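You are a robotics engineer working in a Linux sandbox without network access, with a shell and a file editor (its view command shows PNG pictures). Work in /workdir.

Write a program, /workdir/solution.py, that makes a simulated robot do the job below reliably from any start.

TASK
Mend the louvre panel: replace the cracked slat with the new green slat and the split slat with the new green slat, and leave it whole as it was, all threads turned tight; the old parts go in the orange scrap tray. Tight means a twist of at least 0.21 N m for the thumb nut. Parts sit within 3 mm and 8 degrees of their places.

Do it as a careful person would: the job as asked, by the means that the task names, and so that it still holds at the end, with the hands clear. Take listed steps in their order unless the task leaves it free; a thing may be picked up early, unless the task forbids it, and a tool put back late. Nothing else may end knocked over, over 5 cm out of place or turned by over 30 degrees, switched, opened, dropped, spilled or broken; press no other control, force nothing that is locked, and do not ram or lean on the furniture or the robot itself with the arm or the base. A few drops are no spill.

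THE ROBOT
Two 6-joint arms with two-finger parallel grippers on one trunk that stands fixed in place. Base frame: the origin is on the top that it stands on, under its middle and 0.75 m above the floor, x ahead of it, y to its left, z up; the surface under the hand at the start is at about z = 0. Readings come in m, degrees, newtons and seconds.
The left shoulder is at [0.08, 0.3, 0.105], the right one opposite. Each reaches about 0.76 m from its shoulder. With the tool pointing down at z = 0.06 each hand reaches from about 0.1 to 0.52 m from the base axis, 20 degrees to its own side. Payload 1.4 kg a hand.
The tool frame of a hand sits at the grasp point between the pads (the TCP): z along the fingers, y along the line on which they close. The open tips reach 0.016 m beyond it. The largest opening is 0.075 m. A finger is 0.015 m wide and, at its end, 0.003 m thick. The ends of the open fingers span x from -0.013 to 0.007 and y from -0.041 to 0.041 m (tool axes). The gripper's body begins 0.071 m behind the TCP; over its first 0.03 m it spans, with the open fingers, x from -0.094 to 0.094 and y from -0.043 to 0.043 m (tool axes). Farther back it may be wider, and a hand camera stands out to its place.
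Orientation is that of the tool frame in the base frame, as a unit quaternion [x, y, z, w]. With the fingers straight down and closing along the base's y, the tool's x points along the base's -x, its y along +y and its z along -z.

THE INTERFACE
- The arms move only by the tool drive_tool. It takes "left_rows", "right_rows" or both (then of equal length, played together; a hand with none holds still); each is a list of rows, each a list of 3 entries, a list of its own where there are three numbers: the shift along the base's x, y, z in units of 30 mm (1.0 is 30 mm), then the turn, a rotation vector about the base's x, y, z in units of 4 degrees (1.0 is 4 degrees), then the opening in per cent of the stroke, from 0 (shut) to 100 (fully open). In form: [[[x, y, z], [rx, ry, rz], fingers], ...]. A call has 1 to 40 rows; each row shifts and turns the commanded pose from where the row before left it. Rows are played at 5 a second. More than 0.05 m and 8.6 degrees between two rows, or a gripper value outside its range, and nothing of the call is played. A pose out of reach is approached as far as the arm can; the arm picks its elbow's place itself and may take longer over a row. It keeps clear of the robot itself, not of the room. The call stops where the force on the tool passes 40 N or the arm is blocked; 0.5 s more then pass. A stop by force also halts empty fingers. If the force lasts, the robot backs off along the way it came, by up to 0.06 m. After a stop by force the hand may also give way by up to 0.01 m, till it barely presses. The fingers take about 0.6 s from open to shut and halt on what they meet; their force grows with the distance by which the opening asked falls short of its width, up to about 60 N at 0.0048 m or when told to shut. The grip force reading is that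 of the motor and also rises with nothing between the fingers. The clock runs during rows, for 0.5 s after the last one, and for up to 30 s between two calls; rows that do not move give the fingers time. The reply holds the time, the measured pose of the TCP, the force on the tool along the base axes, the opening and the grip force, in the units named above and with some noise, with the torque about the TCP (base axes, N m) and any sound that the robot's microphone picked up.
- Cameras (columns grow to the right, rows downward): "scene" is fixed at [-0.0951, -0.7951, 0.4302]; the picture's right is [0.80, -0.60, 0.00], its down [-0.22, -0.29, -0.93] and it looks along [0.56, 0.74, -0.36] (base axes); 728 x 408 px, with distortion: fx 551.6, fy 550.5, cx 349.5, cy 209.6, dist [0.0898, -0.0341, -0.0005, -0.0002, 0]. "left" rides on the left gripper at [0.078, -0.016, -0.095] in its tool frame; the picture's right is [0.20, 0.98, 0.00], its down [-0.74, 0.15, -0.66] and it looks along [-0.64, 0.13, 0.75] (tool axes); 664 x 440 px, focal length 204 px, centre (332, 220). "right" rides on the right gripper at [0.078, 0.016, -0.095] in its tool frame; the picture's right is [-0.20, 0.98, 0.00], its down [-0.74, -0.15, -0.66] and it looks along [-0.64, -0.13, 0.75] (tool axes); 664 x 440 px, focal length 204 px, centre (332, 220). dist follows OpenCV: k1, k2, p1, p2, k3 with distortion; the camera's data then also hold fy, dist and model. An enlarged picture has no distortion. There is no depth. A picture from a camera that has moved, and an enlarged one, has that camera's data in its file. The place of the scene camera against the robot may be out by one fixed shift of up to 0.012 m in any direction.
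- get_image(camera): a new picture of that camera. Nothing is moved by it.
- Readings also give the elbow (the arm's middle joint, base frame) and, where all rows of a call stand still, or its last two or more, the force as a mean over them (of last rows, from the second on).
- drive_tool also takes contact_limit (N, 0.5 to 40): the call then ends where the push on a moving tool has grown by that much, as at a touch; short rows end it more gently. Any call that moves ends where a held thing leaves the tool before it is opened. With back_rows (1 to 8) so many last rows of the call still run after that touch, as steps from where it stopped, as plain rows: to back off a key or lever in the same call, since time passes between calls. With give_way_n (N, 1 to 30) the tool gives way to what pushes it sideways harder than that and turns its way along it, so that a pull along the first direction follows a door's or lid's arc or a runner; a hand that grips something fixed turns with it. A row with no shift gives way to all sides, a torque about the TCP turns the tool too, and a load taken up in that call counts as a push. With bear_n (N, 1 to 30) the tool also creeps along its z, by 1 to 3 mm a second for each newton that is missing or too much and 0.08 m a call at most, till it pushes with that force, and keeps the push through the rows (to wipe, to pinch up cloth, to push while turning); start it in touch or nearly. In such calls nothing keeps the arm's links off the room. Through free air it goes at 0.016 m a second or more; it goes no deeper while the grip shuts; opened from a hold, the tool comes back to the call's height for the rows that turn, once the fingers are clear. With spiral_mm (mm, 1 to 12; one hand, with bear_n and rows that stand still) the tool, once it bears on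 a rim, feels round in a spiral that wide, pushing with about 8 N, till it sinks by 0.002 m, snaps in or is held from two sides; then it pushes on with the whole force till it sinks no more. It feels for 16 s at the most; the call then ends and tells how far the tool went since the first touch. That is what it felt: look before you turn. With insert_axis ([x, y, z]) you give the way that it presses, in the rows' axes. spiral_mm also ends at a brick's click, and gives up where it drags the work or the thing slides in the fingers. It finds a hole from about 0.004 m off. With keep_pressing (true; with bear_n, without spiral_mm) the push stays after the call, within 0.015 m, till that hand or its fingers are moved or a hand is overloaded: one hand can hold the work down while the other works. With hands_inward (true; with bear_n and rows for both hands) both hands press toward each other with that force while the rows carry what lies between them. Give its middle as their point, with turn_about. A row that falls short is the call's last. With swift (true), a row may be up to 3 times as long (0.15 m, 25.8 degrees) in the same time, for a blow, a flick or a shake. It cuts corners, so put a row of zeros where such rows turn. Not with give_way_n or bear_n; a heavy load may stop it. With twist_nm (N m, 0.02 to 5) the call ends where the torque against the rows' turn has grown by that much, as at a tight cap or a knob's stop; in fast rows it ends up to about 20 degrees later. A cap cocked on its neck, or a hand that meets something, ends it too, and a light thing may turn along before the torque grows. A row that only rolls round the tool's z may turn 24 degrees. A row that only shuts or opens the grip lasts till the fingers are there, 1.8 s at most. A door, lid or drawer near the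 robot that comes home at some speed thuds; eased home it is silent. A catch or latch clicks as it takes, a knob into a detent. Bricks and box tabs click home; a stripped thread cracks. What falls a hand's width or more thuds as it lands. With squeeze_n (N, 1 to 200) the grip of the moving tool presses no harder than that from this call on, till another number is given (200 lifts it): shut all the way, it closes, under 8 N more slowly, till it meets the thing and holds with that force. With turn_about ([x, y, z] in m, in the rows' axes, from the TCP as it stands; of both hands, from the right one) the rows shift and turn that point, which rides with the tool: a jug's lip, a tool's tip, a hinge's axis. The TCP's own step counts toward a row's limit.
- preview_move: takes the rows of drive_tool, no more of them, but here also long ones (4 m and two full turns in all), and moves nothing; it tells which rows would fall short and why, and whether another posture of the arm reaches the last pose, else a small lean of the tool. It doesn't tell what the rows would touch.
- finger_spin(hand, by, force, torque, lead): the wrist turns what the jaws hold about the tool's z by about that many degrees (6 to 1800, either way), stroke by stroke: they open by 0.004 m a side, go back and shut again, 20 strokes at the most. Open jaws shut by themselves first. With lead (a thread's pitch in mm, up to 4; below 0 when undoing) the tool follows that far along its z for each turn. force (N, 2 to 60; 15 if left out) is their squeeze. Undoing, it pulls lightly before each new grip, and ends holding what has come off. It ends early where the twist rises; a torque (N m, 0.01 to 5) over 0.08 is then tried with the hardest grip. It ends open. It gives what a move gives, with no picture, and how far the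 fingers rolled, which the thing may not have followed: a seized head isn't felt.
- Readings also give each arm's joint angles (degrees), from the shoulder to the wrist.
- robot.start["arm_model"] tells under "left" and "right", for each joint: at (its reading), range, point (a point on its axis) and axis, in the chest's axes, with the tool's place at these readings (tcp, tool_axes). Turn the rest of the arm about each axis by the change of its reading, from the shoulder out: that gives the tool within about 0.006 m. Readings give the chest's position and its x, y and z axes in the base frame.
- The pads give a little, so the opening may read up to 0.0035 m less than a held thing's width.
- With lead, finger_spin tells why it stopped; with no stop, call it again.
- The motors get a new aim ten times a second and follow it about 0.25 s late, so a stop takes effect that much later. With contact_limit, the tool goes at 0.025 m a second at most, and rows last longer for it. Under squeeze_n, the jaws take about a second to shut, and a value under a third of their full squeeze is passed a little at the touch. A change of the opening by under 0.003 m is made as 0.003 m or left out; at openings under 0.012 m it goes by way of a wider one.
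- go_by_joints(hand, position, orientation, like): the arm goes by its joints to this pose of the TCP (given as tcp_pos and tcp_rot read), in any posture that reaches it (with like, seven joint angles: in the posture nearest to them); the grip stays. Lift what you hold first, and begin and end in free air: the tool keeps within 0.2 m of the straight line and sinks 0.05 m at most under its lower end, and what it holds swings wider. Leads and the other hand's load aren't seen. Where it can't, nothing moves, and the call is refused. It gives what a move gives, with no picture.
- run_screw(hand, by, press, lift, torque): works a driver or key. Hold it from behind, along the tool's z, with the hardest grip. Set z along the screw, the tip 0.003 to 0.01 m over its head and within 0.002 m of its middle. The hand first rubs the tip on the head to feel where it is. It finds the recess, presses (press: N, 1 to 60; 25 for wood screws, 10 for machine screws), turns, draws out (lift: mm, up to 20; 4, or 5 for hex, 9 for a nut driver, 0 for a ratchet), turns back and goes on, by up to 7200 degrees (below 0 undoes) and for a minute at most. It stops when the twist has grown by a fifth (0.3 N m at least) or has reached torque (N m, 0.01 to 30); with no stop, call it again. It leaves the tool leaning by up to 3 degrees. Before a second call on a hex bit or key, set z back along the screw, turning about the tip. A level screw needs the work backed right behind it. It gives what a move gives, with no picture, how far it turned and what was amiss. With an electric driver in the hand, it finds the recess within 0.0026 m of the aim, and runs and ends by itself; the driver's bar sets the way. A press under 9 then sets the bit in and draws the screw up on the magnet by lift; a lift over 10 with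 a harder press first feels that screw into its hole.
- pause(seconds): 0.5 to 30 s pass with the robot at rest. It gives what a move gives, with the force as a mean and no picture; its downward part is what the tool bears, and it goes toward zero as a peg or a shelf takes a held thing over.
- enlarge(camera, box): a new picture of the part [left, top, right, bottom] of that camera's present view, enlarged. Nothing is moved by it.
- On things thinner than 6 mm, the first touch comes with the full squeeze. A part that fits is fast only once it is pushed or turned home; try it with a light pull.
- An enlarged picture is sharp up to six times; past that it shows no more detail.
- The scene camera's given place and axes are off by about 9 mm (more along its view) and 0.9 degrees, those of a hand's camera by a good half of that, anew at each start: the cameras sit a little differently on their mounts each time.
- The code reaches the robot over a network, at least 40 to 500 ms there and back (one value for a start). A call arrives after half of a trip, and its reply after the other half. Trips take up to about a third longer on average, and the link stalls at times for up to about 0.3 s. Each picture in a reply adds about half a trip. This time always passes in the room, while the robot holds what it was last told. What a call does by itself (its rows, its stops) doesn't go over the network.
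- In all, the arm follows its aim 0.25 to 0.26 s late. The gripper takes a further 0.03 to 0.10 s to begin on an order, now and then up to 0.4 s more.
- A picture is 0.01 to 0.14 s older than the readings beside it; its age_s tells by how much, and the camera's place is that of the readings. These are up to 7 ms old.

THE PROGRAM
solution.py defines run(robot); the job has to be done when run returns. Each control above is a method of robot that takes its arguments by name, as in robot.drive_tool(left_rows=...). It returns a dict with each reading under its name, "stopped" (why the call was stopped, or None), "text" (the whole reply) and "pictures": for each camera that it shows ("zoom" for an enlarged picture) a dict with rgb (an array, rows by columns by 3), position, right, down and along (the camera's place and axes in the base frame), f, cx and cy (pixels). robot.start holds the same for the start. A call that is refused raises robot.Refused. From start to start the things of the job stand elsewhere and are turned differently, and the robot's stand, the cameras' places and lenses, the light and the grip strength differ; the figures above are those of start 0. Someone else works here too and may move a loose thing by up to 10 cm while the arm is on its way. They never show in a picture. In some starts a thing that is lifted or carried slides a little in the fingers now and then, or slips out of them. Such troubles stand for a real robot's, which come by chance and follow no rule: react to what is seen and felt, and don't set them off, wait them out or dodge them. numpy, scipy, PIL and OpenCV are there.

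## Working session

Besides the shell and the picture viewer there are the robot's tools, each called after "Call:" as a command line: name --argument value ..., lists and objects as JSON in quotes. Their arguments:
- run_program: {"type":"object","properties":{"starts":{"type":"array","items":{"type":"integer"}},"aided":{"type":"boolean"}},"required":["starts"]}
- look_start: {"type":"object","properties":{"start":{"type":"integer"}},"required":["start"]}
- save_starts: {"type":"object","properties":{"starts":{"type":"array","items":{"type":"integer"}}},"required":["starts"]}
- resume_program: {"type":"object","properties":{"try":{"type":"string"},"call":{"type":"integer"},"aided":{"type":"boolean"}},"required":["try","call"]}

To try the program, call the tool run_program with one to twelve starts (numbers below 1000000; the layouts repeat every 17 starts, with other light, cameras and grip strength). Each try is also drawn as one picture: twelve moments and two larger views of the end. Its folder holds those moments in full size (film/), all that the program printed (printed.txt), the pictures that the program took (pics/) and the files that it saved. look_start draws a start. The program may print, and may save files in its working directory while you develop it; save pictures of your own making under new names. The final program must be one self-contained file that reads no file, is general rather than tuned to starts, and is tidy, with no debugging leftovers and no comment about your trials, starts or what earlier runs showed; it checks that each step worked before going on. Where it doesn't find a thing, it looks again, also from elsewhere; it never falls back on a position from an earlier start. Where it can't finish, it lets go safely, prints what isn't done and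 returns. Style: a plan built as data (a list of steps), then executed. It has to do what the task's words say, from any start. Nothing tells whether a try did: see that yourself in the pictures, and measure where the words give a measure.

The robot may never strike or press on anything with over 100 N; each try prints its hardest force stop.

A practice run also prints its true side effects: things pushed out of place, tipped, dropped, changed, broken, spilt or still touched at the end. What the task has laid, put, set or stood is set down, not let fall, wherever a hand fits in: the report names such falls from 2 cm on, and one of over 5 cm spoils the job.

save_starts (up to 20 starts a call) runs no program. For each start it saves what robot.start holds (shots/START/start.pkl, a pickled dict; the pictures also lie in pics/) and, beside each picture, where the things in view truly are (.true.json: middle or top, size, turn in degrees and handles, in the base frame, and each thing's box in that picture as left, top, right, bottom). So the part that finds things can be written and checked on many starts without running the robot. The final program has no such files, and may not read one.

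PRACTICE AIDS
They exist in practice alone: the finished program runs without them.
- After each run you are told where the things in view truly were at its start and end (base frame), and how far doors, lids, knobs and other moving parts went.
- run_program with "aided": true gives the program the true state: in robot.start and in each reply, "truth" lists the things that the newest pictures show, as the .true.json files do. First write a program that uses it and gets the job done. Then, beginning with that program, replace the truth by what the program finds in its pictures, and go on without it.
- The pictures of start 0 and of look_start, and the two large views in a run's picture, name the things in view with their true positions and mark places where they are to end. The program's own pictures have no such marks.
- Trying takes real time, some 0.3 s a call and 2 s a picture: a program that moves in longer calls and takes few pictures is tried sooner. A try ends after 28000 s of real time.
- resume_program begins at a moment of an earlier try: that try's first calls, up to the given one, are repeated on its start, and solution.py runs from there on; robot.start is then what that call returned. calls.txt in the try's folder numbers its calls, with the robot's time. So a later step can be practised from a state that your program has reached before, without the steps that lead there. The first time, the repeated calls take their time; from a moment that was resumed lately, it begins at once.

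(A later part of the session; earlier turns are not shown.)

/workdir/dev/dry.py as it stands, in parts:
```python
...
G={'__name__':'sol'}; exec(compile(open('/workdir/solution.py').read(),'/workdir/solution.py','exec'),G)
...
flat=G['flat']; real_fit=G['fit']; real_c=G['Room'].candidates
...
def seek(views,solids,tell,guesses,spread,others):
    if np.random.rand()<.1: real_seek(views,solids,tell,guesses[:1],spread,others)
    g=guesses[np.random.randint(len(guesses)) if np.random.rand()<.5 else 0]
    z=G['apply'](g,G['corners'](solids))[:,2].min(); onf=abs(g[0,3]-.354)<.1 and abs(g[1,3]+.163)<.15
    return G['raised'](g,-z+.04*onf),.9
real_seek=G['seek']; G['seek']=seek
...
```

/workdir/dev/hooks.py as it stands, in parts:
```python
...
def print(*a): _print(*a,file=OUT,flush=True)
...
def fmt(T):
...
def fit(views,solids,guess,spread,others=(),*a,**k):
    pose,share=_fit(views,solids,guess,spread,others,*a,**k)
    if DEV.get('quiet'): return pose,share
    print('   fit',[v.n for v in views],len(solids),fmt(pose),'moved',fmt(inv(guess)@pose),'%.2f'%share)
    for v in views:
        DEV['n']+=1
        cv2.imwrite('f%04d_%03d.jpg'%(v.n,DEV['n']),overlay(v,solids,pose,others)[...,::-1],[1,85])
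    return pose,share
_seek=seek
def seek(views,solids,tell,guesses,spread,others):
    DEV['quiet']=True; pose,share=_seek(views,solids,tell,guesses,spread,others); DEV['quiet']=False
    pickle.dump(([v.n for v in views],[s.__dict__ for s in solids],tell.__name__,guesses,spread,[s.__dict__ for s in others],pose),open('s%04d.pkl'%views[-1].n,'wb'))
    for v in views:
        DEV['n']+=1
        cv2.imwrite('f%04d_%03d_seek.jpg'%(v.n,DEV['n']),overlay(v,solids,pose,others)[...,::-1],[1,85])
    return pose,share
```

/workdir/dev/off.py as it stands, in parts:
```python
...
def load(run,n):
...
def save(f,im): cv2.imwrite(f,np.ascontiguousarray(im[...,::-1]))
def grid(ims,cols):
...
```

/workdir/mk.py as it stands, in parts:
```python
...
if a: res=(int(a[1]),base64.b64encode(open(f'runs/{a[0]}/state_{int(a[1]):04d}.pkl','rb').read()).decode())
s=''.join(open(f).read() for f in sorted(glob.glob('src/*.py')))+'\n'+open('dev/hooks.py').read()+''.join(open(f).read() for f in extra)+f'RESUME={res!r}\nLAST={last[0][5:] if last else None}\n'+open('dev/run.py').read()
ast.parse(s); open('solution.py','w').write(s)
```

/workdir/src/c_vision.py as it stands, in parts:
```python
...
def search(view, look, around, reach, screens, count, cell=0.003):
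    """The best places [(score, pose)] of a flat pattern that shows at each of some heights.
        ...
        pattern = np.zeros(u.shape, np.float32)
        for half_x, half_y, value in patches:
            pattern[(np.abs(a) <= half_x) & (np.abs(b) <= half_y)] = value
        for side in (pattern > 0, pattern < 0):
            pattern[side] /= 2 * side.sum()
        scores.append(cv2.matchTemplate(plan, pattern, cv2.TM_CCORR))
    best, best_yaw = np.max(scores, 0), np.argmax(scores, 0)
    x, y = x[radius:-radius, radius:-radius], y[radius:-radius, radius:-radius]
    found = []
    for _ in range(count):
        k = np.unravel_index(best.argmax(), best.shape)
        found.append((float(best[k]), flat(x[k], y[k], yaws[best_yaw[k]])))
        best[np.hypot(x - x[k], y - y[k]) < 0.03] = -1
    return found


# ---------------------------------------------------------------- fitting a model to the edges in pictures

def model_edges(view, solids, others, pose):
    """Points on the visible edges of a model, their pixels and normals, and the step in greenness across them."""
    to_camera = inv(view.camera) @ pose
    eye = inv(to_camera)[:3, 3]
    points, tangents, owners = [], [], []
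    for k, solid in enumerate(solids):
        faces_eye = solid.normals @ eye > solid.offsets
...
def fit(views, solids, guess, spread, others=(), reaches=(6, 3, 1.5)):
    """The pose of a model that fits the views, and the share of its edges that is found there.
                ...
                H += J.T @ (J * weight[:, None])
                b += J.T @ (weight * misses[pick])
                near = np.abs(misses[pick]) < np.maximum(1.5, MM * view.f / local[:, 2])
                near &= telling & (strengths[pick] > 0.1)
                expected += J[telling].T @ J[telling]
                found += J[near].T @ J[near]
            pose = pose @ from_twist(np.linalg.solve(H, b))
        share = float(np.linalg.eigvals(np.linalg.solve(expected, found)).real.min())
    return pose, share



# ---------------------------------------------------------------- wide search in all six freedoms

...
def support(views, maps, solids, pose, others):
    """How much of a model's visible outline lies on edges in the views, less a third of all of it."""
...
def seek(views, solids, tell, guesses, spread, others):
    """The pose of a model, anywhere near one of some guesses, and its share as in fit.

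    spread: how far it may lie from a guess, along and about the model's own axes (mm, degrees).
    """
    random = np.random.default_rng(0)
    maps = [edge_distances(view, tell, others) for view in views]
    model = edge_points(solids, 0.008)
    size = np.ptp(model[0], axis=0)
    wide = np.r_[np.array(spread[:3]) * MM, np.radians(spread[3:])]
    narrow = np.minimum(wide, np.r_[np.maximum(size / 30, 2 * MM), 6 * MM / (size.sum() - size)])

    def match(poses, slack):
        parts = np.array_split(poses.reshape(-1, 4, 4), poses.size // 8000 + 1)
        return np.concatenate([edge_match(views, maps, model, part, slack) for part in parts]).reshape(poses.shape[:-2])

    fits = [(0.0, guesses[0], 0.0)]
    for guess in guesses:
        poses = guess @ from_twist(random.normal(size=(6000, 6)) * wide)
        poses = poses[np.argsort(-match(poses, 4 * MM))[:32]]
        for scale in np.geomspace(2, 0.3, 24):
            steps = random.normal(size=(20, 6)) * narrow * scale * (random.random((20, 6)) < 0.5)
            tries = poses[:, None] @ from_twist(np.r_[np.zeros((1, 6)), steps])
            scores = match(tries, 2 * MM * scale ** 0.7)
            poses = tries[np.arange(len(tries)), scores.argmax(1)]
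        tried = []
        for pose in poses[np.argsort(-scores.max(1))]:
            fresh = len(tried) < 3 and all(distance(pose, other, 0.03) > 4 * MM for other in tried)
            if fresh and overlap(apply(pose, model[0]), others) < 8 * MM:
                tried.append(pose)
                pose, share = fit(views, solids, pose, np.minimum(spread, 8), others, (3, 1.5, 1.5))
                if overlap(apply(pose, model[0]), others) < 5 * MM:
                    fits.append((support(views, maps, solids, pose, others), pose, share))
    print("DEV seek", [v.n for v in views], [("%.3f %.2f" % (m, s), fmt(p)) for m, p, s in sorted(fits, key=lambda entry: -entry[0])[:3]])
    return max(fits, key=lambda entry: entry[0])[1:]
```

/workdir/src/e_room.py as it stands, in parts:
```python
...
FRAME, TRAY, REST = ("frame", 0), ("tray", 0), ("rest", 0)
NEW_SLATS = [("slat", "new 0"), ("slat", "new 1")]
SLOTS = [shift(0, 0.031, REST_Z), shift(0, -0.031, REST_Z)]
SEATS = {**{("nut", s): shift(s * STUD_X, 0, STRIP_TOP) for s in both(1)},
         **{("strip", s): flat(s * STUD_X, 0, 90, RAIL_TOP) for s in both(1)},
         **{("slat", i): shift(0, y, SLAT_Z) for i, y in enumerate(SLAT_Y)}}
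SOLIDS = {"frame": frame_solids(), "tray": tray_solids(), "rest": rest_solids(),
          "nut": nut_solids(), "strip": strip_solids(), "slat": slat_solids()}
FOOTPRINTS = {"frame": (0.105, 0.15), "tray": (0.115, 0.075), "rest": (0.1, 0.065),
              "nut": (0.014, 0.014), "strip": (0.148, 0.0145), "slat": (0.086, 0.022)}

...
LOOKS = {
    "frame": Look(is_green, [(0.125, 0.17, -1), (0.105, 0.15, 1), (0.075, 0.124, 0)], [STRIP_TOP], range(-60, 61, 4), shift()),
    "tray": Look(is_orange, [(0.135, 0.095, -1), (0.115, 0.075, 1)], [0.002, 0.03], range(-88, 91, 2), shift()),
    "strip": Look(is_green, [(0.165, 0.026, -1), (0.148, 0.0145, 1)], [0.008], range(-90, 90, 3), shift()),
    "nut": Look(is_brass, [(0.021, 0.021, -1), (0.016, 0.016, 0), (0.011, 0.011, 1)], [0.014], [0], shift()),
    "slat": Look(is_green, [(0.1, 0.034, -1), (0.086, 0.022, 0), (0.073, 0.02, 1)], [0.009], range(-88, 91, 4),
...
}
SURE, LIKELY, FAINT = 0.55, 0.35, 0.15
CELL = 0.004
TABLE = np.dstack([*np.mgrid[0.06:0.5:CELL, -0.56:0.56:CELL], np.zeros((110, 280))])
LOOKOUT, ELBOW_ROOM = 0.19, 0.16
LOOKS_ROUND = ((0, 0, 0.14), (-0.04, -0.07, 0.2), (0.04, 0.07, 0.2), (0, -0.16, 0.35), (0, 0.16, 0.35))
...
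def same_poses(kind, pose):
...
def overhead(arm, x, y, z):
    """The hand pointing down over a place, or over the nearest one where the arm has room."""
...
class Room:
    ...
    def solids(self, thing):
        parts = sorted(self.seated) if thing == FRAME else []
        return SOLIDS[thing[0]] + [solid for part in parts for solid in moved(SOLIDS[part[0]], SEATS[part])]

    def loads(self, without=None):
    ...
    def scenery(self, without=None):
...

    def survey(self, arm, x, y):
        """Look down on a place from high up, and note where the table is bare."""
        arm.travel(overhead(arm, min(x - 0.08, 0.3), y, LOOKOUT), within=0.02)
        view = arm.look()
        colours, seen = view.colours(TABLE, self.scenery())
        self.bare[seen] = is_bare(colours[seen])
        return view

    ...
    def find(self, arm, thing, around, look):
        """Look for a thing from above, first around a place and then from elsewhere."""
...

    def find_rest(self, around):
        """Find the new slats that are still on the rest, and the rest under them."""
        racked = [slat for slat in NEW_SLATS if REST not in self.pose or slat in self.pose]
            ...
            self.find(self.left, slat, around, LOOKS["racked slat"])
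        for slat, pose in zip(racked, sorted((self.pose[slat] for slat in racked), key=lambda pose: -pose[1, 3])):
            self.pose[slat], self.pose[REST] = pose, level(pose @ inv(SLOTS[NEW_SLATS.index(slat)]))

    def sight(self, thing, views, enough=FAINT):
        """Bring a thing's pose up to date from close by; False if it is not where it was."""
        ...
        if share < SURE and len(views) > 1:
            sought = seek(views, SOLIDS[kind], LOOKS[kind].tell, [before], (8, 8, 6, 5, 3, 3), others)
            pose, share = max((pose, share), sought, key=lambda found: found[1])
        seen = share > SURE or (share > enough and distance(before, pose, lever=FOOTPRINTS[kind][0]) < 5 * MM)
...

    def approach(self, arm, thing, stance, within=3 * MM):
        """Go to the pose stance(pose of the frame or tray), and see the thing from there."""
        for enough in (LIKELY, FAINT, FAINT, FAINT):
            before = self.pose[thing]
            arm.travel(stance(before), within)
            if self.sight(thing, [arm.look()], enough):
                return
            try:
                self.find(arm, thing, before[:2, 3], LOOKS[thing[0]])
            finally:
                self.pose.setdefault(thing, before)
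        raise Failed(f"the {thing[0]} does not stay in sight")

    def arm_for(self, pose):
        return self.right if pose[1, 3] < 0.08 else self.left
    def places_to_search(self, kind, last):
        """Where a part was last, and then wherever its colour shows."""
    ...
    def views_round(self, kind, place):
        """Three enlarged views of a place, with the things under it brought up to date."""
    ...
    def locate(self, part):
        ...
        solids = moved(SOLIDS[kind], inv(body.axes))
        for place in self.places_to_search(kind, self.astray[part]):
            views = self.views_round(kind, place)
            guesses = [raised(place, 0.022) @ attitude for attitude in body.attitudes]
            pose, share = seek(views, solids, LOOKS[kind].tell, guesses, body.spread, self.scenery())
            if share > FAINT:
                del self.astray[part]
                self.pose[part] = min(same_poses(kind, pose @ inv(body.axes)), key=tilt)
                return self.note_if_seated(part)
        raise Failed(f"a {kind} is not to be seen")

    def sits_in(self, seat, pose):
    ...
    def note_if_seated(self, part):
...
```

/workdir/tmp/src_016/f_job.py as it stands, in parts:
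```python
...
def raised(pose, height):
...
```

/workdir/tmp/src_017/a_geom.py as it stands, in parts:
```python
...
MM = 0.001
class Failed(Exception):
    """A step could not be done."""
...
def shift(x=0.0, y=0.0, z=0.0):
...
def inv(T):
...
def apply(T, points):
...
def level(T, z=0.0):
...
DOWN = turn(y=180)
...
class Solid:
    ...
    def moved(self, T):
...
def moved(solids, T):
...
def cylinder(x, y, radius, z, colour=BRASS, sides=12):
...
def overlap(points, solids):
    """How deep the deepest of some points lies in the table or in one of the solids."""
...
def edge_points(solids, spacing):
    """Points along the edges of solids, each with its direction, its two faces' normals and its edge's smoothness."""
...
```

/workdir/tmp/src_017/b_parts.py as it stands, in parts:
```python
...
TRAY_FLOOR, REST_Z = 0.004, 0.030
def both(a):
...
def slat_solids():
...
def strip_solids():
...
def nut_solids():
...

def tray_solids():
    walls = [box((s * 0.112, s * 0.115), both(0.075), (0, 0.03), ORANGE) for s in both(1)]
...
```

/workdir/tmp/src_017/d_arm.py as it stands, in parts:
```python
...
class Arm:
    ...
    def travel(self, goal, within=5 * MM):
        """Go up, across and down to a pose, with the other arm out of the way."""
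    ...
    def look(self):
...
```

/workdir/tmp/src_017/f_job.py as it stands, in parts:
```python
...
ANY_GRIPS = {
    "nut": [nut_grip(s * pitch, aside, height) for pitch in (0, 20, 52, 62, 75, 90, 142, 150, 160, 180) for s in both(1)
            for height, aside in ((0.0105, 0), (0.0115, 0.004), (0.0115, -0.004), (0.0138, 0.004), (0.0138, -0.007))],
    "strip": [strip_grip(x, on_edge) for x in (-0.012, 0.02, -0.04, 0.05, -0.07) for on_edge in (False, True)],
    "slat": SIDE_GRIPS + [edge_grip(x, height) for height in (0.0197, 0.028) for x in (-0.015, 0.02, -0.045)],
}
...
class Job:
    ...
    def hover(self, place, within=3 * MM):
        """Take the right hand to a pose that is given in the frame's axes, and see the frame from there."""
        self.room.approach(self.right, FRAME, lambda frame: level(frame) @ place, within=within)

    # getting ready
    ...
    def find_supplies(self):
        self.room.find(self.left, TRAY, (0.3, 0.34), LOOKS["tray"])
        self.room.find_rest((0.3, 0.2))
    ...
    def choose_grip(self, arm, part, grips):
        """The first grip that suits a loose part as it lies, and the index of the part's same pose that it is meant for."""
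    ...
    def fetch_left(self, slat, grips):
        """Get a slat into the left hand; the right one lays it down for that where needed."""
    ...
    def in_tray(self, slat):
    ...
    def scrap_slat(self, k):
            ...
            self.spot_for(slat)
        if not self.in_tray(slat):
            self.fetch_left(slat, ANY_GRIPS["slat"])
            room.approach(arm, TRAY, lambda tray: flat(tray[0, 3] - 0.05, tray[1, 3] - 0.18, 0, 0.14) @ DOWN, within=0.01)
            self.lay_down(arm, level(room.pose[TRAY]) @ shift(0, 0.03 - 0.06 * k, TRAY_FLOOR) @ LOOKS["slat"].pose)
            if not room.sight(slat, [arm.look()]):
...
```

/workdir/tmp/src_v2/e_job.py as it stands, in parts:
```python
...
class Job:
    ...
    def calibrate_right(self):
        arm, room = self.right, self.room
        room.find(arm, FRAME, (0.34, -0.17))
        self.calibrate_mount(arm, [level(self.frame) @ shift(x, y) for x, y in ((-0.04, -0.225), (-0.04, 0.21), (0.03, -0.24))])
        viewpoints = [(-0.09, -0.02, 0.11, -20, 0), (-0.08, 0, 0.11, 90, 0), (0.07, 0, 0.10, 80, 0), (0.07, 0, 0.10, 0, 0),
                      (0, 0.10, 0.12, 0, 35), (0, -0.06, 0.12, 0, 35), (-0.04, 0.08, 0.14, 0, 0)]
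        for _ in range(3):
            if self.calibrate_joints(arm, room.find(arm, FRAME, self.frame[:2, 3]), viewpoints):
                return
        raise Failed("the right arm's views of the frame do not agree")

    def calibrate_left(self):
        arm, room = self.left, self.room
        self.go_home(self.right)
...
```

```bash
cd /workdir && cp -r src tmp/src_018a && python3 - <<'EOF'
import re
def sub(f,a,b,n=1):
    s=open(f).read(); assert s.count(a)>=1,(f,a); assert n==0 or s.count(a)==n,(f,a,s.count(a)); open(f,'w').write(s.replace(a,b))
V,R,J,B,P='src/c_vision.py','src/e_room.py','src/f_job.py','src/b_parts.py','src/g_plan.py'

# seek also returns its support
sub(V,'"""The pose of a model, anywhere near one of some guesses, and its share as in fit.','"""The pose of a model, anywhere near one of some guesses, with its share as in fit and its support.')
sub(V,'fits = [(0.0, guesses[0], 0.0)]','fits = [(guesses[0], 0.0, 0.0)]')
sub(V,'fits.append((support(views, maps, solids, pose, others), pose, share))','fits.append((pose, share, support(views, maps, solids, pose, others)))')
sub(V,'for m, p, s in sorted(fits, key=lambda entry: -entry[0])[:3]])','for p, s, m in sorted(fits, key=lambda entry: -entry[2])[:3]])')
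sub(V,'return max(fits, key=lambda entry: entry[0])[1:]','return max(fits, key=lambda entry: entry[2])')
sub(V,'    return pose, share\n\n\n\n','    return pose, share\n\n\n')
sub('dev/hooks.py','pose,share=_seek(views,solids,tell,guesses,spread,others)','pose,share,sup=_seek(views,solids,tell,guesses,spread,others)')
s=open('dev/hooks.py').read(); assert s.endswith('    return pose,share\n'); open('dev/hooks.py','w').write(s[:-1]+',sup\n')
sub('dev/dry.py',"return G['raised'](g,-z+.04*onf),.9","return G['raised'](g,-z+.04*onf),.9,.05")

# plain nut on the frame
sub(B,'def tray_solids():','''def plain_nut_solids():
    return [cylinder(0, 0, 0.014, (0.0056, 0.014)), cylinder(0, 0, 0.0074, (0, 0.0057), sides=8)]


def tray_solids():''')
sub(R,'"nut": nut_solids(), "strip": strip_solids(), "slat": slat_solids()}\n','"nut": nut_solids(), "strip": strip_solids(), "slat": slat_solids()}\nSEATED_SOLIDS = {**SOLIDS, "nut": plain_nut_solids()}\n')
sub(R,'for solid in moved(SOLIDS[part[0]], SEATS[part])]','for solid in moved(SEATED_SOLIDS[part[0]], SEATS[part])]')

# the nearer new slat first
sub(R,'SLOTS = [shift(0, 0.031, REST_Z), shift(0, -0.031, REST_Z)]','SLOTS = [shift(0, y, REST_Z) for y in both(0.031)]')
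sub(R,'key=lambda pose: -pose[1, 3])):','key=lambda pose: pose[1, 3])):')

# tray by colour; approach only for the frame
sub(R,'''    def survey(self, arm, x, y):
        """Look down on a place from high up, and note where the table is bare."""
        arm.travel(overhead(arm, min(x - 0.08, 0.3), y, LOOKOUT), within=0.02)''','''    def survey(self, arm, x, y, height=LOOKOUT):
        """Look down on a place from high up, and note where the table is bare."""
        arm.travel(overhead(arm, min(x - 0.08, 0.3), y, height), within=0.02)''')
sub(R,'''    def find_rest(self, around):''','''    def find_tray(self):
        """The tray is told by its colour, and from beside it, where a held slat does not hide it."""
        around = self.pose.get(TRAY, flat(0.3, 0.36))[:2, 3]
        for dx, dy, reach in LOOKS_ROUND * 2:
            view = self.survey(self.left, around[0] + dx + 0.03, max(around[1] + dy - 0.18, 0), 0.14)
            score, pose = search(view, LOOKS["tray"], around, reach, self.loads(), 1)[0]
            print("DEV tray %.2f" % score, fmt(pose))
            if score > 0.4:
                if np.linalg.norm(pose[:2, 3] - around) < 0.03:
                    self.pose[TRAY] = pose
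                    return
                around = pose[:2, 3]
        raise Failed("the tray is not to be seen")

    def find_rest(self, around):''')
sub(R,'''    def approach(self, arm, thing, stance, within=3 * MM):
        """Go to the pose stance(pose of the frame or tray), and see the thing from there."""
        for enough in (LIKELY, FAINT, FAINT, FAINT):
            before = self.pose[thing]
            arm.travel(stance(before), within)
            if self.sight(thing, [arm.look()], enough):
                return
            try:
                self.find(arm, thing, before[:2, 3], LOOKS[thing[0]])
            finally:
                self.pose.setdefault(thing, before)
        raise Failed(f"the {thing[0]} does not stay in sight")

''','')
sub(J,'''        self.room.approach(self.right, FRAME, lambda frame: level(frame) @ place, within=within)
''','''        arm, room = self.right, self.room
        for enough in (LIKELY, FAINT, FAINT, FAINT):
            before = self.frame
            arm.travel(level(before) @ place, within)
            if room.sight(FRAME, [arm.look()], enough):
                return
            try:
                room.find(arm, FRAME, before[:2, 3], LOOKS["frame"])
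            finally:
                room.pose.setdefault(FRAME, before)
        raise Failed("the frame does not stay in sight")
''')
sub(J,'self.room.find(self.left, TRAY, (0.3, 0.34), LOOKS["tray"])','self.room.find_tray()')
sub(J,'''            room.approach(arm, TRAY, lambda tray: flat(tray[0, 3] - 0.05, tray[1, 3] - 0.18, 0, 0.14) @ DOWN, within=0.01)
''','''            room.find_tray()
''')
sub(J,'''        if not self.in_tray(slat):
            self.fetch_left(slat, ANY_GRIPS["slat"])''','''        if not self.in_tray(slat) or self.choose_grip(arm, slat, ANY_GRIPS["slat"]):
            self.fetch_left(slat, ANY_GRIPS["slat"])''')

sub(R,'''            sought = seek(views, SOLIDS[kind], LOOKS[kind].tell, [before], (8, 8, 6, 5, 3, 3), others)
''','''            sought = seek(views, SOLIDS[kind], LOOKS[kind].tell, [before], (8, 8, 6, 5, 3, 3), others)[:2]
''')
sub(R,'''        for place in self.places_to_search(kind, self.astray[part]):
            views = self.views_round(kind, place)
            guesses = [raised(place, 0.022) @ attitude for attitude in body.attitudes]
            pose, share = seek(views, solids, LOOKS[kind].tell, guesses, body.spread, self.scenery())
            if share > FAINT:
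                del self.astray[part]
                self.pose[part] = min(same_poses(kind, pose @ inv(body.axes)), key=tilt)
                return self.note_if_seated(part)
        raise Failed(f"a {kind} is not to be seen")
''','''        found = []
        for place in self.places_to_search(kind, self.astray[part]):
            views = self.views_round(kind, place)
            guesses = [raised(place, 0.022) @ attitude for attitude in body.attitudes]
            pose, share, outline = seek(views, solids, LOOKS[kind].tell, guesses, body.spread, self.scenery())
            rests = overlap(apply(raised(pose, -0.007), edge_points(solids, 0.003)[0]), self.scenery()) > 0
            if outline > PLAIN_SUPPORT or (outline > PLAIN_SUPPORT / 3 and share > LIKELY and rests):
                found.append((outline, pose))
            if outline > PLAIN_SUPPORT or len(found) > 1:
                break
        if not found:
            raise Failed(f"a {kind} is not to be seen")
        del self.astray[part]
        self.pose[part] = min(same_poses(kind, max(found, key=lambda entry: entry[0])[1] @ inv(body.axes)), key=tilt)
        self.note_if_seated(part)
''')
sub(R,'SURE, LIKELY, FAINT = 0.55, 0.35, 0.15\n','SURE, LIKELY, FAINT = 0.55, 0.35, 0.15\nPLAIN_SUPPORT = 0.018\n')
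EOF
grep -h "DEV seek" runs/017_start41/out.txt runs/017_start42/out.txt runs/017_start43/out.txt | cut -c1-120 | head -70; grep -A1 "> locate ('strip" runs/017_start*/out.txt -h | head -3; for r in runs/017_start*; do awk '/> locate/{p=$0} /DEV seek/{if(p!="")print FILENAME, p, $3,$4,$5,$6,$7} /located/{p=""}' $r/out.txt; done | cut -c9-130
```

```text
DEV seek [132, 135, 138] [('0.043 0.26', '[255.7 -125.3 47.6 | 2.81 -3.66 -61.14]'), ('0.043 0.27', '[255.7 -125.2 47.6 
DEV seek [249] [('0.017 0.23', '[461.2 -431.9 40.2 | -115.69 137.42 -0.60]'), ('0.000 0.00', '[460.8 -432.9 39.1 | -113.
DEV seek [353, 356, 359] [('0.089 0.43', '[370.4 75.3 25.7 | 91.33 -2.90 -2.90]'), ('0.088 0.44', '[370.4 75.3 25.8 | -8
DEV seek [390, 393, 396] [('0.110 0.62', '[328.4 392.1 10.4 | 11.86 -0.04 -1.80]'), ('0.110 0.63', '[328.4 391.9 10.6 | 
DEV seek [515, 519] [('0.005 0.07', '[344.9 254.2 22.7 | 23.07 -8.26 3.02]'), ('0.005 0.01', '[343.5 254.6 30.5 | 39.81 
DEV seek [529, 531] [('0.062 0.70', '[338.9 252.5 27.2 | 63.62 2.53 2.75]'), ('0.044 0.46', '[338.5 252.6 18.8 | 29.78 2
DEV seek [551, 554, 557] [('0.055 0.57', '[336.5 265.8 21.7 | 21.48 -6.63 -9.47]'), ('0.053 0.40', '[336.3 265.6 23.2 | 
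DEV seek [560, 562] [('0.032 0.46', '[337.4 265.6 22.7 | 76.57 -11.32 -4.80]'), ('0.032 0.52', '[337.5 266.1 22.5 | 70.2
DEV seek [560, 566] [('0.033 0.42', '[337.4 265.8 22.6 | 73.97 -11.35 -4.82]'), ('0.032 0.14', '[340.4 265.8 23.1 | 66.7
DEV seek [596, 599] [('0.018 0.60', '[342.1 245.5 37.5 | 57.39 -0.34 0.15]'), ('0.009 0.10', '[344.0 243.9 25.8 | 21.37 
DEV seek [636, 639] [('0.014 0.01', '[345.2 251.3 19.7 | 15.74 -3.30 -0.77]'), ('0.013 0.09', '[342.7 251.6 21.8 | 19.99
DEV seek [646, 649, 652] [('0.062 0.28', '[343.4 251.3 27.8 | 12.84 -0.55 0.73]'), ('0.059 0.37', '[341.2 251.3 28.3 | 1
DEV seek [689, 692] [('0.010 0.02', '[332.5 235.1 36.1 | -37.47 1.62 2.21]'), ('0.000 0.00', '[330.9 251.4 30.0 | 0.00 0
DEV seek [699, 702, 705] [('0.087 0.27', '[332.2 248.3 24.2 | 40.30 1.13 0.86]'), ('0.087 0.34', '[332.2 248.3 24.2 | 40
DEV seek [758, 761] [('0.037 0.51', '[332.3 252.3 33.8 | 1.59 0.89 0.77]'), ('0.021 0.04', '[334.8 259.6 21.9 | -1.29 -2
DEV seek [768, 771, 774] [('0.095 0.46', '[329.9 251.5 24.0 | -48.85 0.43 0.97]'), ('0.094 0.44', '[329.5 251.5 24.0 | -
DEV seek [778, 781] [('0.033 0.44', '[331.4 254.3 30.5 | 1.43 3.93 2.51]'), ('0.014 0.05', '[331.0 264.1 16.3 | -3.97 -0
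DEV seek [788, 791, 794] [('0.086 0.38', '[329.2 251.6 23.8 | -48.68 0.46 1.03]'), ('0.085 0.40', '[329.2 251.6 23.9 | 1
DEV seek [798, 801] [('0.036 0.59', '[331.9 253.8 31.9 | 1.48 2.57 1.74]'), ('0.033 0.43', '[331.3 252.5 34.4 | 1.43 0.6
DEV seek [337, 340] [('0.087 0.69', '[331.8 42.0 5.6 | 58.43 -3.66 -5.49]'), ('0.086 0.66', '[331.8 41.9 5.5 | 61.79 -4.
DEV seek [337, 342] [('0.090 0.47', '[331.8 41.2 6.4 | 61.49 -3.65 -5.43]'), ('0.088 0.45', '[331.8 41.2 6.4 | 61.15 -3.
DEV seek [380, 383] [('0.043 0.36', '[349.1 231.0 30.6 | 1.45 -0.23 1.32]'), ('0.041 0.46', '[348.9 231.5 29.7 | 1.41 0.
DEV seek [402, 405, 408] [('0.058 0.61', '[321.0 110.8 9.0 | 12.79 1.66 6.64]'), ('0.057 0.61', '[321.0 110.8 9.1 | 12.9
DEV seek [436, 438] [('0.056 0.46', '[323.5 88.8 4.2 | 48.43 4.17 7.42]'), ('0.000 0.00', '[321.7 110.8 6.3 | 63.28 3.65
DEV seek [442, 445, 448] [('0.085 0.44', '[323.8 90.2 5.7 | -10.08 -2.03 7.75]'), ('0.084 0.49', '[323.2 89.9 9.4 | -15.
DEV seek [485, 488] [('0.033 0.33', '[351.8 220.2 34.1 | 37.32 -0.96 2.43]'), ('0.032 0.34', '[350.9 219.8 35.0 | 36.37 
DEV seek [495, 498, 501] [('0.090 0.75', '[348.5 222.5 30.9 | -17.05 -0.03 2.95]'), ('0.089 0.74', '[348.5 222.5 30.9 | 
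DEV seek [627, 630] [('0.080 0.69', '[325.2 42.2 5.2 | 35.03 -2.20 -3.86]'), ('0.000 0.00', '[328.1 34.3 7.5 | 49.99 -1.
DEV seek [627, 633] [('0.084 0.50', '[325.2 41.3 6.7 | 34.11 -1.07 -4.01]'), ('0.000 0.00', '[325.2 42.2 5.2 | 35.03 -2.
DEV seek [656, 659, 662] [('0.101 0.58', '[322.0 326.8 10.7 | 14.18 0.09 0.95]'), ('0.100 0.57', '[322.0 326.8 10.8 | 14
DEV seek [666, 669] [('0.048 0.70', '[346.5 166.4 30.4 | 0.62 0.81 2.43]'), ('0.048 0.49', '[346.5 165.8 31.5 | 0.65 -1.
DEV seek [797, 800, 803] [('0.070 0.01', '[130.6 -227.0 61.1 | 15.39 6.34 15.98]'), ('0.000 0.00', '[197.7 -151.5 22.0 |
DEV seek [808, 811, 814] [('0.112 0.74', '[233.9 -195.7 53.4 | 15.08 5.86 16.30]'), ('0.112 0.74', '[233.9 -195.7 53.4 |
DEV seek [288, 291, 294] [('0.222 0.11', '[266.8 -389.9 2.8 | -0.91 0.29 -1.05]'), ('0.000 0.00', '[267.9 -383.3 22.0 | 
DEV seek [299, 302, 305] [('0.239 0.13', '[267.6 -389.9 3.4 | 3.31 0.69 -1.10]'), ('0.238 0.02', '[267.0 -390.1 3.7 | 2.
DEV seek [308, 311, 314] [('0.219 0.77', '[267.7 -390.1 3.1 | -1.15 0.72 -1.05]'), ('0.218 0.76', '[267.8 -390.1 3.1 | -
DEV seek [349, 355] [('0.082 0.48', '[289.7 40.7 6.2 | 39.89 4.45 9.61]'), ('0.000 0.00', '[290.5 41.2 5.3 | 44.45 3.65 
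DEV seek [417, 420, 423] [('0.045 0.18', '[321.4 133.6 16.9 | -15.86 -0.04 5.53]'), ('0.044 0.18', '[321.4 133.6 16.8 | 
DEV seek [426, 429] [('0.049 0.21', '[321.4 135.1 12.6 | 32.86 1.17 5.24]'), ('0.048 0.21', '[321.3 135.2 12.0 | 34.80 0
DEV seek [433, 436, 439] [('0.051 0.20', '[321.3 134.0 15.9 | -15.77 -0.14 5.41]'), ('0.051 0.20', '[321.3 134.0 16.0 | 
DEV seek [442, 445] [('0.044 0.15', '[320.9 134.5 13.7 | 33.07 1.77 5.13]'), ('0.039 0.29', '[320.9 131.6 12.3 | 52.86 2
DEV seek [449, 452, 455] [('0.046 0.17', '[320.9 133.4 10.1 | 3.76 -1.67 4.44]'), ('0.045 0.24', '[321.0 132.8 9.7 | 16.
DEV seek [458, 460] [('0.040 0.13', '[320.5 133.9 12.2 | 37.80 0.04 5.48]'), ('0.034 0.09', '[320.6 133.9 11.0 | 48.76 0
DEV seek [464, 467, 470] [('0.049 0.20', '[321.2 133.8 16.2 | -15.21 -0.13 5.47]'), ('0.049 0.12', '[321.2 132.7 10.3 | 
DEV seek [473, 476] [('0.047 0.15', '[321.0 134.6 13.2 | 33.12 1.55 5.10]'), ('0.046 0.13', '[321.0 134.7 13.4 | 31.77 2
DEV seek [480, 483, 486] [('0.042 0.15', '[321.1 134.0 16.0 | -15.93 -0.13 5.48]'), ('0.042 0.17', '[321.1 134.0 16.1 | 
DEV seek [489, 491] [('0.044 0.16', '[321.2 134.6 13.4 | 34.65 1.38 5.18]'), ('0.043 0.15', '[321.3 134.5 14.1 | 33.34 1
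DEV seek [495, 498, 501] [('0.049 0.14', '[320.7 132.1 10.6 | 15.24 -0.07 4.82]'), ('0.048 0.16', '[321.1 133.7 15.9 | -
DEV seek [506, 509, 512] [('0.047 0.22', '[321.5 134.9 16.4 | -18.91 0.30 6.22]'), ('0.042 0.26', '[321.4 135.9 13.7 | -
DEV seek [515, 518] [('0.051 0.14', '[320.8 135.1 12.4 | 32.48 0.62 5.08]'), ('0.045 0.14', '[321.1 134.6 13.8 | 31.41 1
DEV seek [522, 525, 528] [('0.046 0.15', '[320.9 132.9 9.9 | 10.52 -0.17 4.87]'), ('0.046 0.15', '[320.9 133.0 9.9 | 9.1
DEV seek [533, 536, 539] [('0.047 0.26', '[321.4 134.7 16.9 | -17.83 0.49 6.52]'), ('0.047 0.27', '[321.4 134.7 16.9 | -
DEV seek [542, 544] [('0.047 0.14', '[321.1 135.3 12.0 | 32.10 0.84 5.24]'), ('0.040 0.15', '[320.8 134.2 15.4 | 30.08 2
DEV seek [542, 547] [('0.042 0.18', '[321.0 134.0 13.8 | 33.88 1.66 5.06]'), ('0.039 0.17', '[321.0 133.8 14.5 | 33.20 2
DEV seek [561, 564, 567] [('0.054 0.22', '[320.3 128.4 15.7 | -8.80 -0.63 1.78]'), ('0.053 0.24', '[320.3 128.4 15.6 | -
DEV seek [570, 572] [('0.063 0.28', '[320.1 129.0 14.4 | 37.80 0.58 1.97]'), ('0.062 0.30', '[320.1 129.1 13.7 | 39.21 -
DEV seek [576, 579, 582] [('0.051 0.34', '[319.3 129.1 14.3 | -10.75 -2.25 0.92]'), ('0.050 0.33', '[319.3 129.2 14.1 | 
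DEV seek [585, 588] [('0.067 0.27', '[319.9 129.0 13.9 | 38.75 0.03 2.01]'), ('0.065 0.26', '[319.9 128.9 14.6 | 37.46 0
DEV seek [592, 595, 598] [('0.043 0.18', '[319.8 127.8 17.5 | -11.23 0.36 2.05]'), ('0.043 0.18', '[319.8 127.8 17.4 | -
DEV seek [601, 604] [('0.060 0.27', '[319.5 128.2 15.1 | 37.64 0.71 1.74]'), ('0.055 0.28', '[319.5 128.0 14.5 | 40.74 0
DEV seek [608, 611, 614] [('0.048 0.35', '[319.6 129.1 14.3 | -11.05 -2.27 0.93]'), ('0.048 0.25', '[319.8 128.2 16.9 | 
DEV seek [617, 619] [('0.065 0.26', '[320.0 129.2 14.0 | 37.10 0.38 2.09]'), ('0.064 0.26', '[319.9 129.3 13.2 | 39.03 -
DEV seek [623, 626, 629] [('0.055 0.24', '[319.8 128.2 16.4 | -11.09 -0.03 1.88]'), ('0.053 0.23', '[319.8 128.2 16.5 | 
DEV seek [632, 634] [('0.060 0.24', '[320.1 128.9 15.5 | 37.11 1.20 1.90]'), ('0.059 0.25', '[320.0 129.0 14.9 | 38.26 0
DEV seek [638, 641, 644] [('0.052 0.27', '[319.6 128.9 14.3 | -11.23 -2.16 1.06]'), ('0.052 0.19', '[320.0 128.3 16.2 | 
DEV seek [647, 649] [('0.066 0.27', '[319.9 129.5 12.6 | 39.80 -1.21 2.19]'), ('0.065 0.28', '[320.0 129.6 13.4 | 36.81 
DEV seek [653, 656, 659] [('0.055 0.25', '[319.9 128.4 16.8 | -11.86 0.24 2.08]'), ('0.055 0.25', '[319.9 128.4 16.8 | -
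DEV seek [662, 665] [('0.066 0.28', '[320.0 129.7 12.5 | 38.59 -1.11 2.18]'), ('0.051 0.21', '[320.1 129.8 13.8 | 34.24 
DEV seek [669, 672, 675] [('0.048 0.34', '[319.5 129.3 14.4 | -11.25 -2.34 0.92]'), ('0.047 0.28', '[319.5 128.8 15.6 | 
DEV seek [678, 681] [('0.068 0.27', '[320.1 129.0 14.3 | 38.55 0.43 1.97]'), ('0.067 0.26', '[320.1 129.1 13.7 | 39.53 -
> locate ('strip', -1) #690
   fit [692, 695, 698] 48 [343.8 -178.3 -0.8 | 0.06 -0.02 2.19] moved [-1.8 -0.8 -0.8 | 0.06 -0.02 0.35] 0.39
--
_start34/out.txt > locate ('nut', 1) #215 [218, 221, 224] [('0.036 0.19',
_start34/out.txt > locate ('slat', 1) #493 [498, 501, 504] [('0.126 0.55',
_start34/out.txt > locate ('slat', 1) #551 [555, 558, 561] [('0.123 0.79',
_start35/out.txt > locate ('slat', 4) #356 [359, 362, 365] [('0.103 0.58',
_start35/out.txt > locate ('slat', 1) #476 [479, 482, 485] [('0.114 0.44',
_start35/out.txt > locate ('slat', 1) #516 [521, 524, 527] [('0.127 0.57',
_start35/out.txt > locate ('nut', 1) #748 [752, 755, 758] [('0.002 0.55',
_start35/out.txt > locate ('nut', 1) #774 [777, 780, 783] [('0.001 0.11',
_start35/out.txt > locate ('nut', 1) #774 [788, 791, 794] [('0.013 0.07',
_start35/out.txt > locate ('nut', 1) #774 [797, 800, 803] [('0.001 0.31',
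_start35/out.txt > locate ('nut', 1) #822 [825, 828, 831] [('0.004 0.16',
_start35/out.txt > locate ('nut', 1) #838 [841, 844, 847] [('0.000 0.00',
_start35/out.txt > locate ('nut', 1) #838 [852, 855, 858] [('0.000 0.00',
_start35/out.txt > locate ('nut', 1) #838 [861, 864, 867] [('0.008 0.27',
_start35/out.txt > locate ('nut', 1) #875 [879, 882, 885] [('0.003 0.34',
_start35/out.txt > locate ('nut', 1) #893 [897, 900, 903] [('0.003 0.21',
_start35/out.txt > locate ('nut', 1) #910 [913, 916, 919] [('0.000 0.00',
_start35/out.txt > locate ('nut', 1) #910 [924, 927, 930] [('0.000 0.25',
_start35/out.txt > locate ('nut', 1) #940 [944, 947, 950] [('0.000 0.09',
_start35/out.txt > locate ('nut', 1) #940 [955, 958, 961] [('0.000 0.00',
_start35/out.txt > locate ('nut', 1) #940 [964, 967, 970] [('0.011 0.44',
_start36/out.txt > locate ('slat', 1) #516 [521, 524, 527] [('0.128 0.69',
_start36/out.txt > locate ('strip', -1) #690 [693, 696, 699] [('0.180 0.56',
_start36/out.txt > locate ('nut', 1) #823 [826, 829, 832] [('0.048 0.12',
_start36/out.txt > locate ('nut', 1) #823 [837, 840, 843] [('0.067 0.20',
_start38/out.txt > locate ('nut', -1) #127 [130, 133, 136] [('0.038 0.22',
_start38/out.txt > locate ('nut', 1) #249 [252, 255, 258] [('0.048 0.06',
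_start38/out.txt > locate ('nut', 1) #249 [263, 266, 269] [('0.056 0.16',
_start38/out.txt > locate ('slat', 4) #453 [458, 461, 464] [('0.129 0.76',
_start38/out.txt > locate ('slat', 4) #506 [510, 513, 516] [('0.117 0.85',
_start38/out.txt > locate ('slat', 4) #556 [560, 563, 566] [('0.121 0.78',
_start38/out.txt > locate ('slat', 4) #605 [609, 612, 615] [('0.119 0.75',
_start38/out.txt > locate ('slat', 4) #654 [658, 661, 664] [('0.126 0.77',
_start38/out.txt > locate ('slat', 4) #705 [709, 712, 715] [('0.117 0.77',
_start38/out.txt > locate ('slat', 4) #757 [761, 764, 767] [('0.127 0.91',
_start38/out.txt > locate ('slat', 4) #810 [814, 817, 820] [('0.126 0.87',
_start38/out.txt > locate ('slat', 4) #856 [860, 863, 866] [('0.123 0.91',
_start38/out.txt > locate ('slat', 4) #909 [913, 916, 919] [('0.117 0.81',
_start38/out.txt > locate ('slat', 4) #957 [961, 964, 967] [('0.125 0.77',
_start38/out.txt > locate ('slat', 4) #1011 [1015, 1018, 1021] [('0.124 0.90',
_start38/out.txt > locate ('slat', 4) #1029 [1033, 1036, 1039] [('0.126 0.78',
_start38/out.txt > locate ('slat', 4) #1079 [1083, 1086, 1089] [('0.122 0.81',
_start38/out.txt > locate ('slat', 4) #1128 [1132, 1135, 1138] [('0.122 0.80',
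_start38/out.txt > locate ('slat', 4) #1176 [1180, 1183, 1186] [('0.119 0.84',
_start38/out.txt > locate ('slat', 4) #1219 [1223, 1226, 1229] [('0.125 0.77',
_start38/out.txt > locate ('slat', 4) #1267 [1271, 1274, 1277] [('0.109 0.59',
_start38/out.txt > locate ('slat', 4) #1318 [1322, 1325, 1328] [('0.124 0.78',
_start38/out.txt > locate ('slat', 4) #1368 [1372, 1375, 1378] [('0.102 0.45',
_start38/out.txt > locate ('slat', 4) #1416 [1420, 1423, 1426] [('0.122 0.90',
_start38/out.txt > locate ('slat', 4) #1462 [1466, 1469, 1472] [('0.096 0.46',
_start38/out.txt > locate ('slat', 4) #1509 [1513, 1516, 1519] [('0.120 0.70',
_start38/out.txt > locate ('slat', 4) #1559 [1563, 1566, 1569] [('0.126 0.86',
_start38/out.txt > locate ('slat', 4) #1611 [1615, 1618, 1621] [('0.115 0.74',
_start38/out.txt > locate ('slat', 4) #1658 [1662, 1665, 1668] [('0.125 0.88',
_start38/out.txt > locate ('slat', 4) #1705 [1709, 1712, 1715] [('0.115 0.78',
_start38/out.txt > locate ('slat', 4) #1753 [1757, 1760, 1763] [('0.119 0.78',
_start38/out.txt > locate ('slat', 4) #1801 [1805, 1808, 1811] [('0.115 0.79',
_start38/out.txt > locate ('slat', 4) #1849 [1853, 1856, 1859] [('0.104 0.48',
_start38/out.txt > locate ('slat', 4) #1899 [1903, 1906, 1909] [('0.124 0.86',
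_start38/out.txt > locate ('slat', 4) #1946 [1950, 1953, 1956] [('0.117 0.86',
_start38/out.txt > locate ('slat', 4) #1996 [2000, 2003, 2006] [('0.125 0.91',
_start38/out.txt > locate ('slat', 4) #2049 [2053, 2056, 2059] [('0.117 0.72',
_start38/out.txt > locate ('slat', 4) #2098 [2102, 2105, 2108] [('0.124 0.91',
_start39/out.txt > locate ('strip', -1) #241 [244, 247, 250] [('0.178 0.48',
_start39/out.txt > locate ('strip', 1) #300 [303, 306, 309] [('0.130 0.23',
_start39/out.txt > locate ('slat', 4) #404 [407, 410, 413] [('0.099 0.54',
_start39/out.txt > locate ('slat', 'new 0') #440 [443, 446, 449] [('0.000 0.00',
_start39/out.txt > locate ('slat', 'new 0') #440 [454, 457, 460] [('0.010 0.77',
_start39/out.txt > locate ('slat', 'new 1') #595 [598, 601, 604] [('0.097 0.33',
_start39/out.txt > locate ('strip', 1) #706 [709, 712, 715] [('0.145 0.59',
_start39/out.txt > locate ('strip', -1) #790 [793, 796, 799] [('0.205 0.69',
_start39/out.txt > locate ('nut', 1) #871 [874, 877, 880] [('0.024 0.66',
_start39/out.txt > locate ('nut', 1) #893 [897, 900, 903] [('0.008 0.39',
_start39/out.txt > locate ('nut', 1) #911 [915, 918, 921] [('0.023 0.73',
_start39/out.txt > locate ('nut', 1) #930 [934, 937, 940] [('0.000 0.00',
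_start39/out.txt > locate ('nut', 1) #930 [945, 948, 951] [('0.003 0.12',
_start39/out.txt > locate ('nut', 1) #930 [954, 957, 960] [('0.021 0.77',
_start39/out.txt > locate ('nut', 1) #997 [1001, 1004, 1007] [('0.057 0.60',
_start40/out.txt > locate ('strip', -1) #254 [257, 260, 263] [('0.084 0.61',
_start40/out.txt > locate ('slat', 4) #371 [376, 379, 382] [('0.083 0.64',
_start40/out.txt > locate ('slat', 'new 0') #434 [437, 440, 443] [('0.070 0.50',
_start40/out.txt > locate ('slat', 'new 1') #590 [593, 596, 599] [('0.073 0.93',
_start41/out.txt > locate ('nut', -1) #129 [132, 135, 138] [('0.043 0.26',
_start41/out.txt > locate ('slat', 4) #350 [353, 356, 359] [('0.089 0.43',
_start41/out.txt > locate ('slat', 4) #387 [390, 393, 396] [('0.110 0.62',
_start41/out.txt > locate ('slat', 'new 0') #548 [551, 554, 557] [('0.055 0.57',
_start41/out.txt > locate ('slat', 'new 0') #643 [646, 649, 652] [('0.062 0.28',
_start41/out.txt > locate ('slat', 'new 0') #696 [699, 702, 705] [('0.087 0.27',
_start41/out.txt > locate ('slat', 'new 0') #765 [768, 771, 774] [('0.095 0.46',
_start41/out.txt > locate ('slat', 'new 0') #785 [788, 791, 794] [('0.086 0.38',
_start42/out.txt > locate ('slat', 'new 0') #398 [402, 405, 408] [('0.058 0.61',
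_start42/out.txt > locate ('slat', 'new 0') #438 [442, 445, 448] [('0.085 0.44',
_start42/out.txt > locate ('slat', 'new 0') #492 [495, 498, 501] [('0.090 0.75',
_start42/out.txt > locate ('slat', 1) #653 [656, 659, 662] [('0.101 0.58',
_start42/out.txt > locate ('strip', -1) #794 [797, 800, 803] [('0.070 0.01',
_start42/out.txt > locate ('strip', -1) #794 [808, 811, 814] [('0.112 0.74',
_start43/out.txt > locate ('strip', 1) #285 [288, 291, 294] [('0.222 0.11',
_start43/out.txt > locate ('strip', 1) #285 [299, 302, 305] [('0.239 0.13',
_start43/out.txt > locate ('strip', 1) #285 [308, 311, 314] [('0.219 0.77',
_start43/out.txt > locate ('slat', 'new 0') #413 [417, 420, 423] [('0.045 0.18',
_start43/out.txt > locate ('slat', 'new 0') #429 [433, 436, 439] [('0.051 0.20',
_start43/out.txt > locate ('slat', 'new 0') #445 [449, 452, 455] [('0.046 0.17',
_start43/out.txt > locate ('slat', 'new 0') #460 [464, 467, 470] [('0.049 0.20',
_start43/out.txt > locate ('slat', 'new 0') #476 [480, 483, 486] [('0.042 0.15',
_start43/out.txt > locate ('slat', 'new 0') #491 [495, 498, 501] [('0.049 0.14',
_start43/out.txt > locate ('slat', 'new 0') #491 [506, 509, 512] [('0.047 0.22',
_start43/out.txt > locate ('slat', 'new 0') #518 [522, 525, 528] [('0.046 0.15',
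_start43/out.txt > locate ('slat', 'new 0') #518 [533, 536, 539] [('0.047 0.26',
_start43/out.txt > locate ('slat', 'new 0') #558 [561, 564, 567] [('0.054 0.22',
_start43/out.txt > locate ('slat', 'new 0') #572 [576, 579, 582] [('0.051 0.34',
_start43/out.txt > locate ('slat', 'new 0') #588 [592, 595, 598] [('0.043 0.18',
_start43/out.txt > locate ('slat', 'new 0') #604 [608, 611, 614] [('0.048 0.35',
_start43/out.txt > locate ('slat', 'new 0') #619 [623, 626, 629] [('0.055 0.24',
_start43/out.txt > locate ('slat', 'new 0') #634 [638, 641, 644] [('0.052 0.27',
_start43/out.txt > locate ('slat', 'new 0') #649 [653, 656, 659] [('0.055 0.25',
_start43/out.txt > locate ('slat', 'new 0') #665 [669, 672, 675] [('0.048 0.34',
_start43/out.txt > locate ('slat', 'new 0') #681 [685, 688, 691] [('0.054 0.24',
_start43/out.txt > locate ('slat', 'new 0') #697 [701, 704, 707] [('0.057 0.24',
_start43/out.txt > locate ('slat', 'new 0') #712 [716, 719, 722] [('0.046 0.23',
_start43/out.txt > locate ('slat', 'new 0') #728 [732, 735, 738] [('0.049 0.25',
_start43/out.txt > locate ('slat', 'new 0') #743 [747, 750, 753] [('0.053 0.21',
_start43/out.txt > locate ('slat', 'new 0') #758 [762, 765, 768] [('0.049 0.25',
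_start43/out.txt > locate ('slat', 'new 0') #773 [777, 780, 783] [('0.052 0.24',
_start43/out.txt > locate ('slat', 'new 0') #788 [792, 795, 798] [('0.056 0.24',
_start43/out.txt > locate ('slat', 'new 0') #804 [808, 811, 814] [('0.047 0.28',
_start43/out.txt > locate ('slat', 'new 0') #819 [823, 826, 829] [('0.054 0.28',
_start43/out.txt > locate ('slat', 'new 0') #834 [838, 841, 844] [('0.053 0.25',
_start46/out.txt > locate ('strip', 1) #279 [282, 285, 288] [('0.223 0.70',
_start46/out.txt > locate ('slat', 4) #399 [403, 406, 409] [('0.120 0.48',
_start46/out.txt > locate ('slat', 'new 0') #421 [424, 427, 430] [('0.096 0.49',
```

```bash
cd /workdir && python3 - <<'EOF'
exec(open('dev/off.py').read())
ims=[]
for n in (417,420,426,429):
    f=sorted(glob.glob(f'runs/017_start43/f{n:04d}_*.jpg'))[-1]
    ims.append(cv2.resize(cv2.imread(f)[...,::-1],(664,440),interpolation=cv2.INTER_AREA))
save('tmp/a.png',grid(ims,2))
v=load('017_start43',423)
for t in v.truth or []:
    if 'slat' in t['name'] or 'rest' in t['name']: print({k:t[k] for k in t if k in('name','centre','yaw','tilt','size')})
print({k:fmt(p) for k,p in v.room.pose.items()})
EOF
```

```text
{'name': 'green slat', 'centre': [0.335, -0.081, 0.021], 'size': [0.033, 0.172, 0.038], 'yaw': -80.0, 'tilt': 0}
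{'name': 'green slat', 'centre': [0.313, 0.098, 0.008], 'size': [0.033, 0.172, 0.038], 'yaw': -84.0, 'tilt': 61}
{'name': 'green slat', 'centre': [0.349, -0.16, 0.021], 'size': [0.033, 0.172, 0.038], 'yaw': -80.0, 'tilt': 0}
{'name': 'green slat', 'centre': [0.356, -0.2, 0.021], 'size': [0.033, 0.172, 0.038], 'yaw': -80.0, 'tilt': 0}
{'name': 'green slat', 'centre': [0.326, 0.125, 0.017], 'size': [0.033, 0.172, 0.038], 'yaw': 95.0, 'tilt': 144}
{'name': 'green slat', 'centre': [0.37, -0.278, 0.021], 'size': [0.033, 0.172, 0.038], 'yaw': -80.0, 'tilt': 0}
{'name': 'cracked slat', 'centre': [0.329, 0.397, 0.012], 'size': [0.033, 0.172, 0.038], 'yaw': -86.0, 'tilt': 45}
{'name': 'split slat', 'centre': [0.363, -0.239, 0.021], 'size': [0.033, 0.172, 0.038], 'yaw': -80.0, 'tilt': 0}
{'name': 'slat rest', 'centre': [0.321, 0.183, 0.012], 'size': [0.13, 0.2, 0.024], 'yaw': -85.0, 'tilt': 0}
{('frame', 0): '[350.7 -171.5 -0.4 | -0.10 0.49 10.55]', ('tray', 0): '[320.2 377.3 -1.9 | -0.37 0.04 4.06]', ('slat', 'new 1'): '[320.7 161.6 28.5 | -0.22 0.49 4.99]', ('rest', 0): '[317.7 192.4 0.0 | 0.00 0.00 4.99]', ('nut', -1): '[195.9 -159.5 0.0 | 0.00 0.00 10.21]', ('nut', 1): '[472.0 -432.6 0.0 | 0.00 0.00 10.64]', ('strip', -1): '[268.1 -456.0 0.0 | 0.00 0.00 0.00]', ('strip', 1): '[267.7 -390.2 -1.9 | -1.15 0.72 -1.05]', ('slat', 'old 0'): '[317.7 409.0 8.7 | 47.14 1.98 3.55]'}
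```

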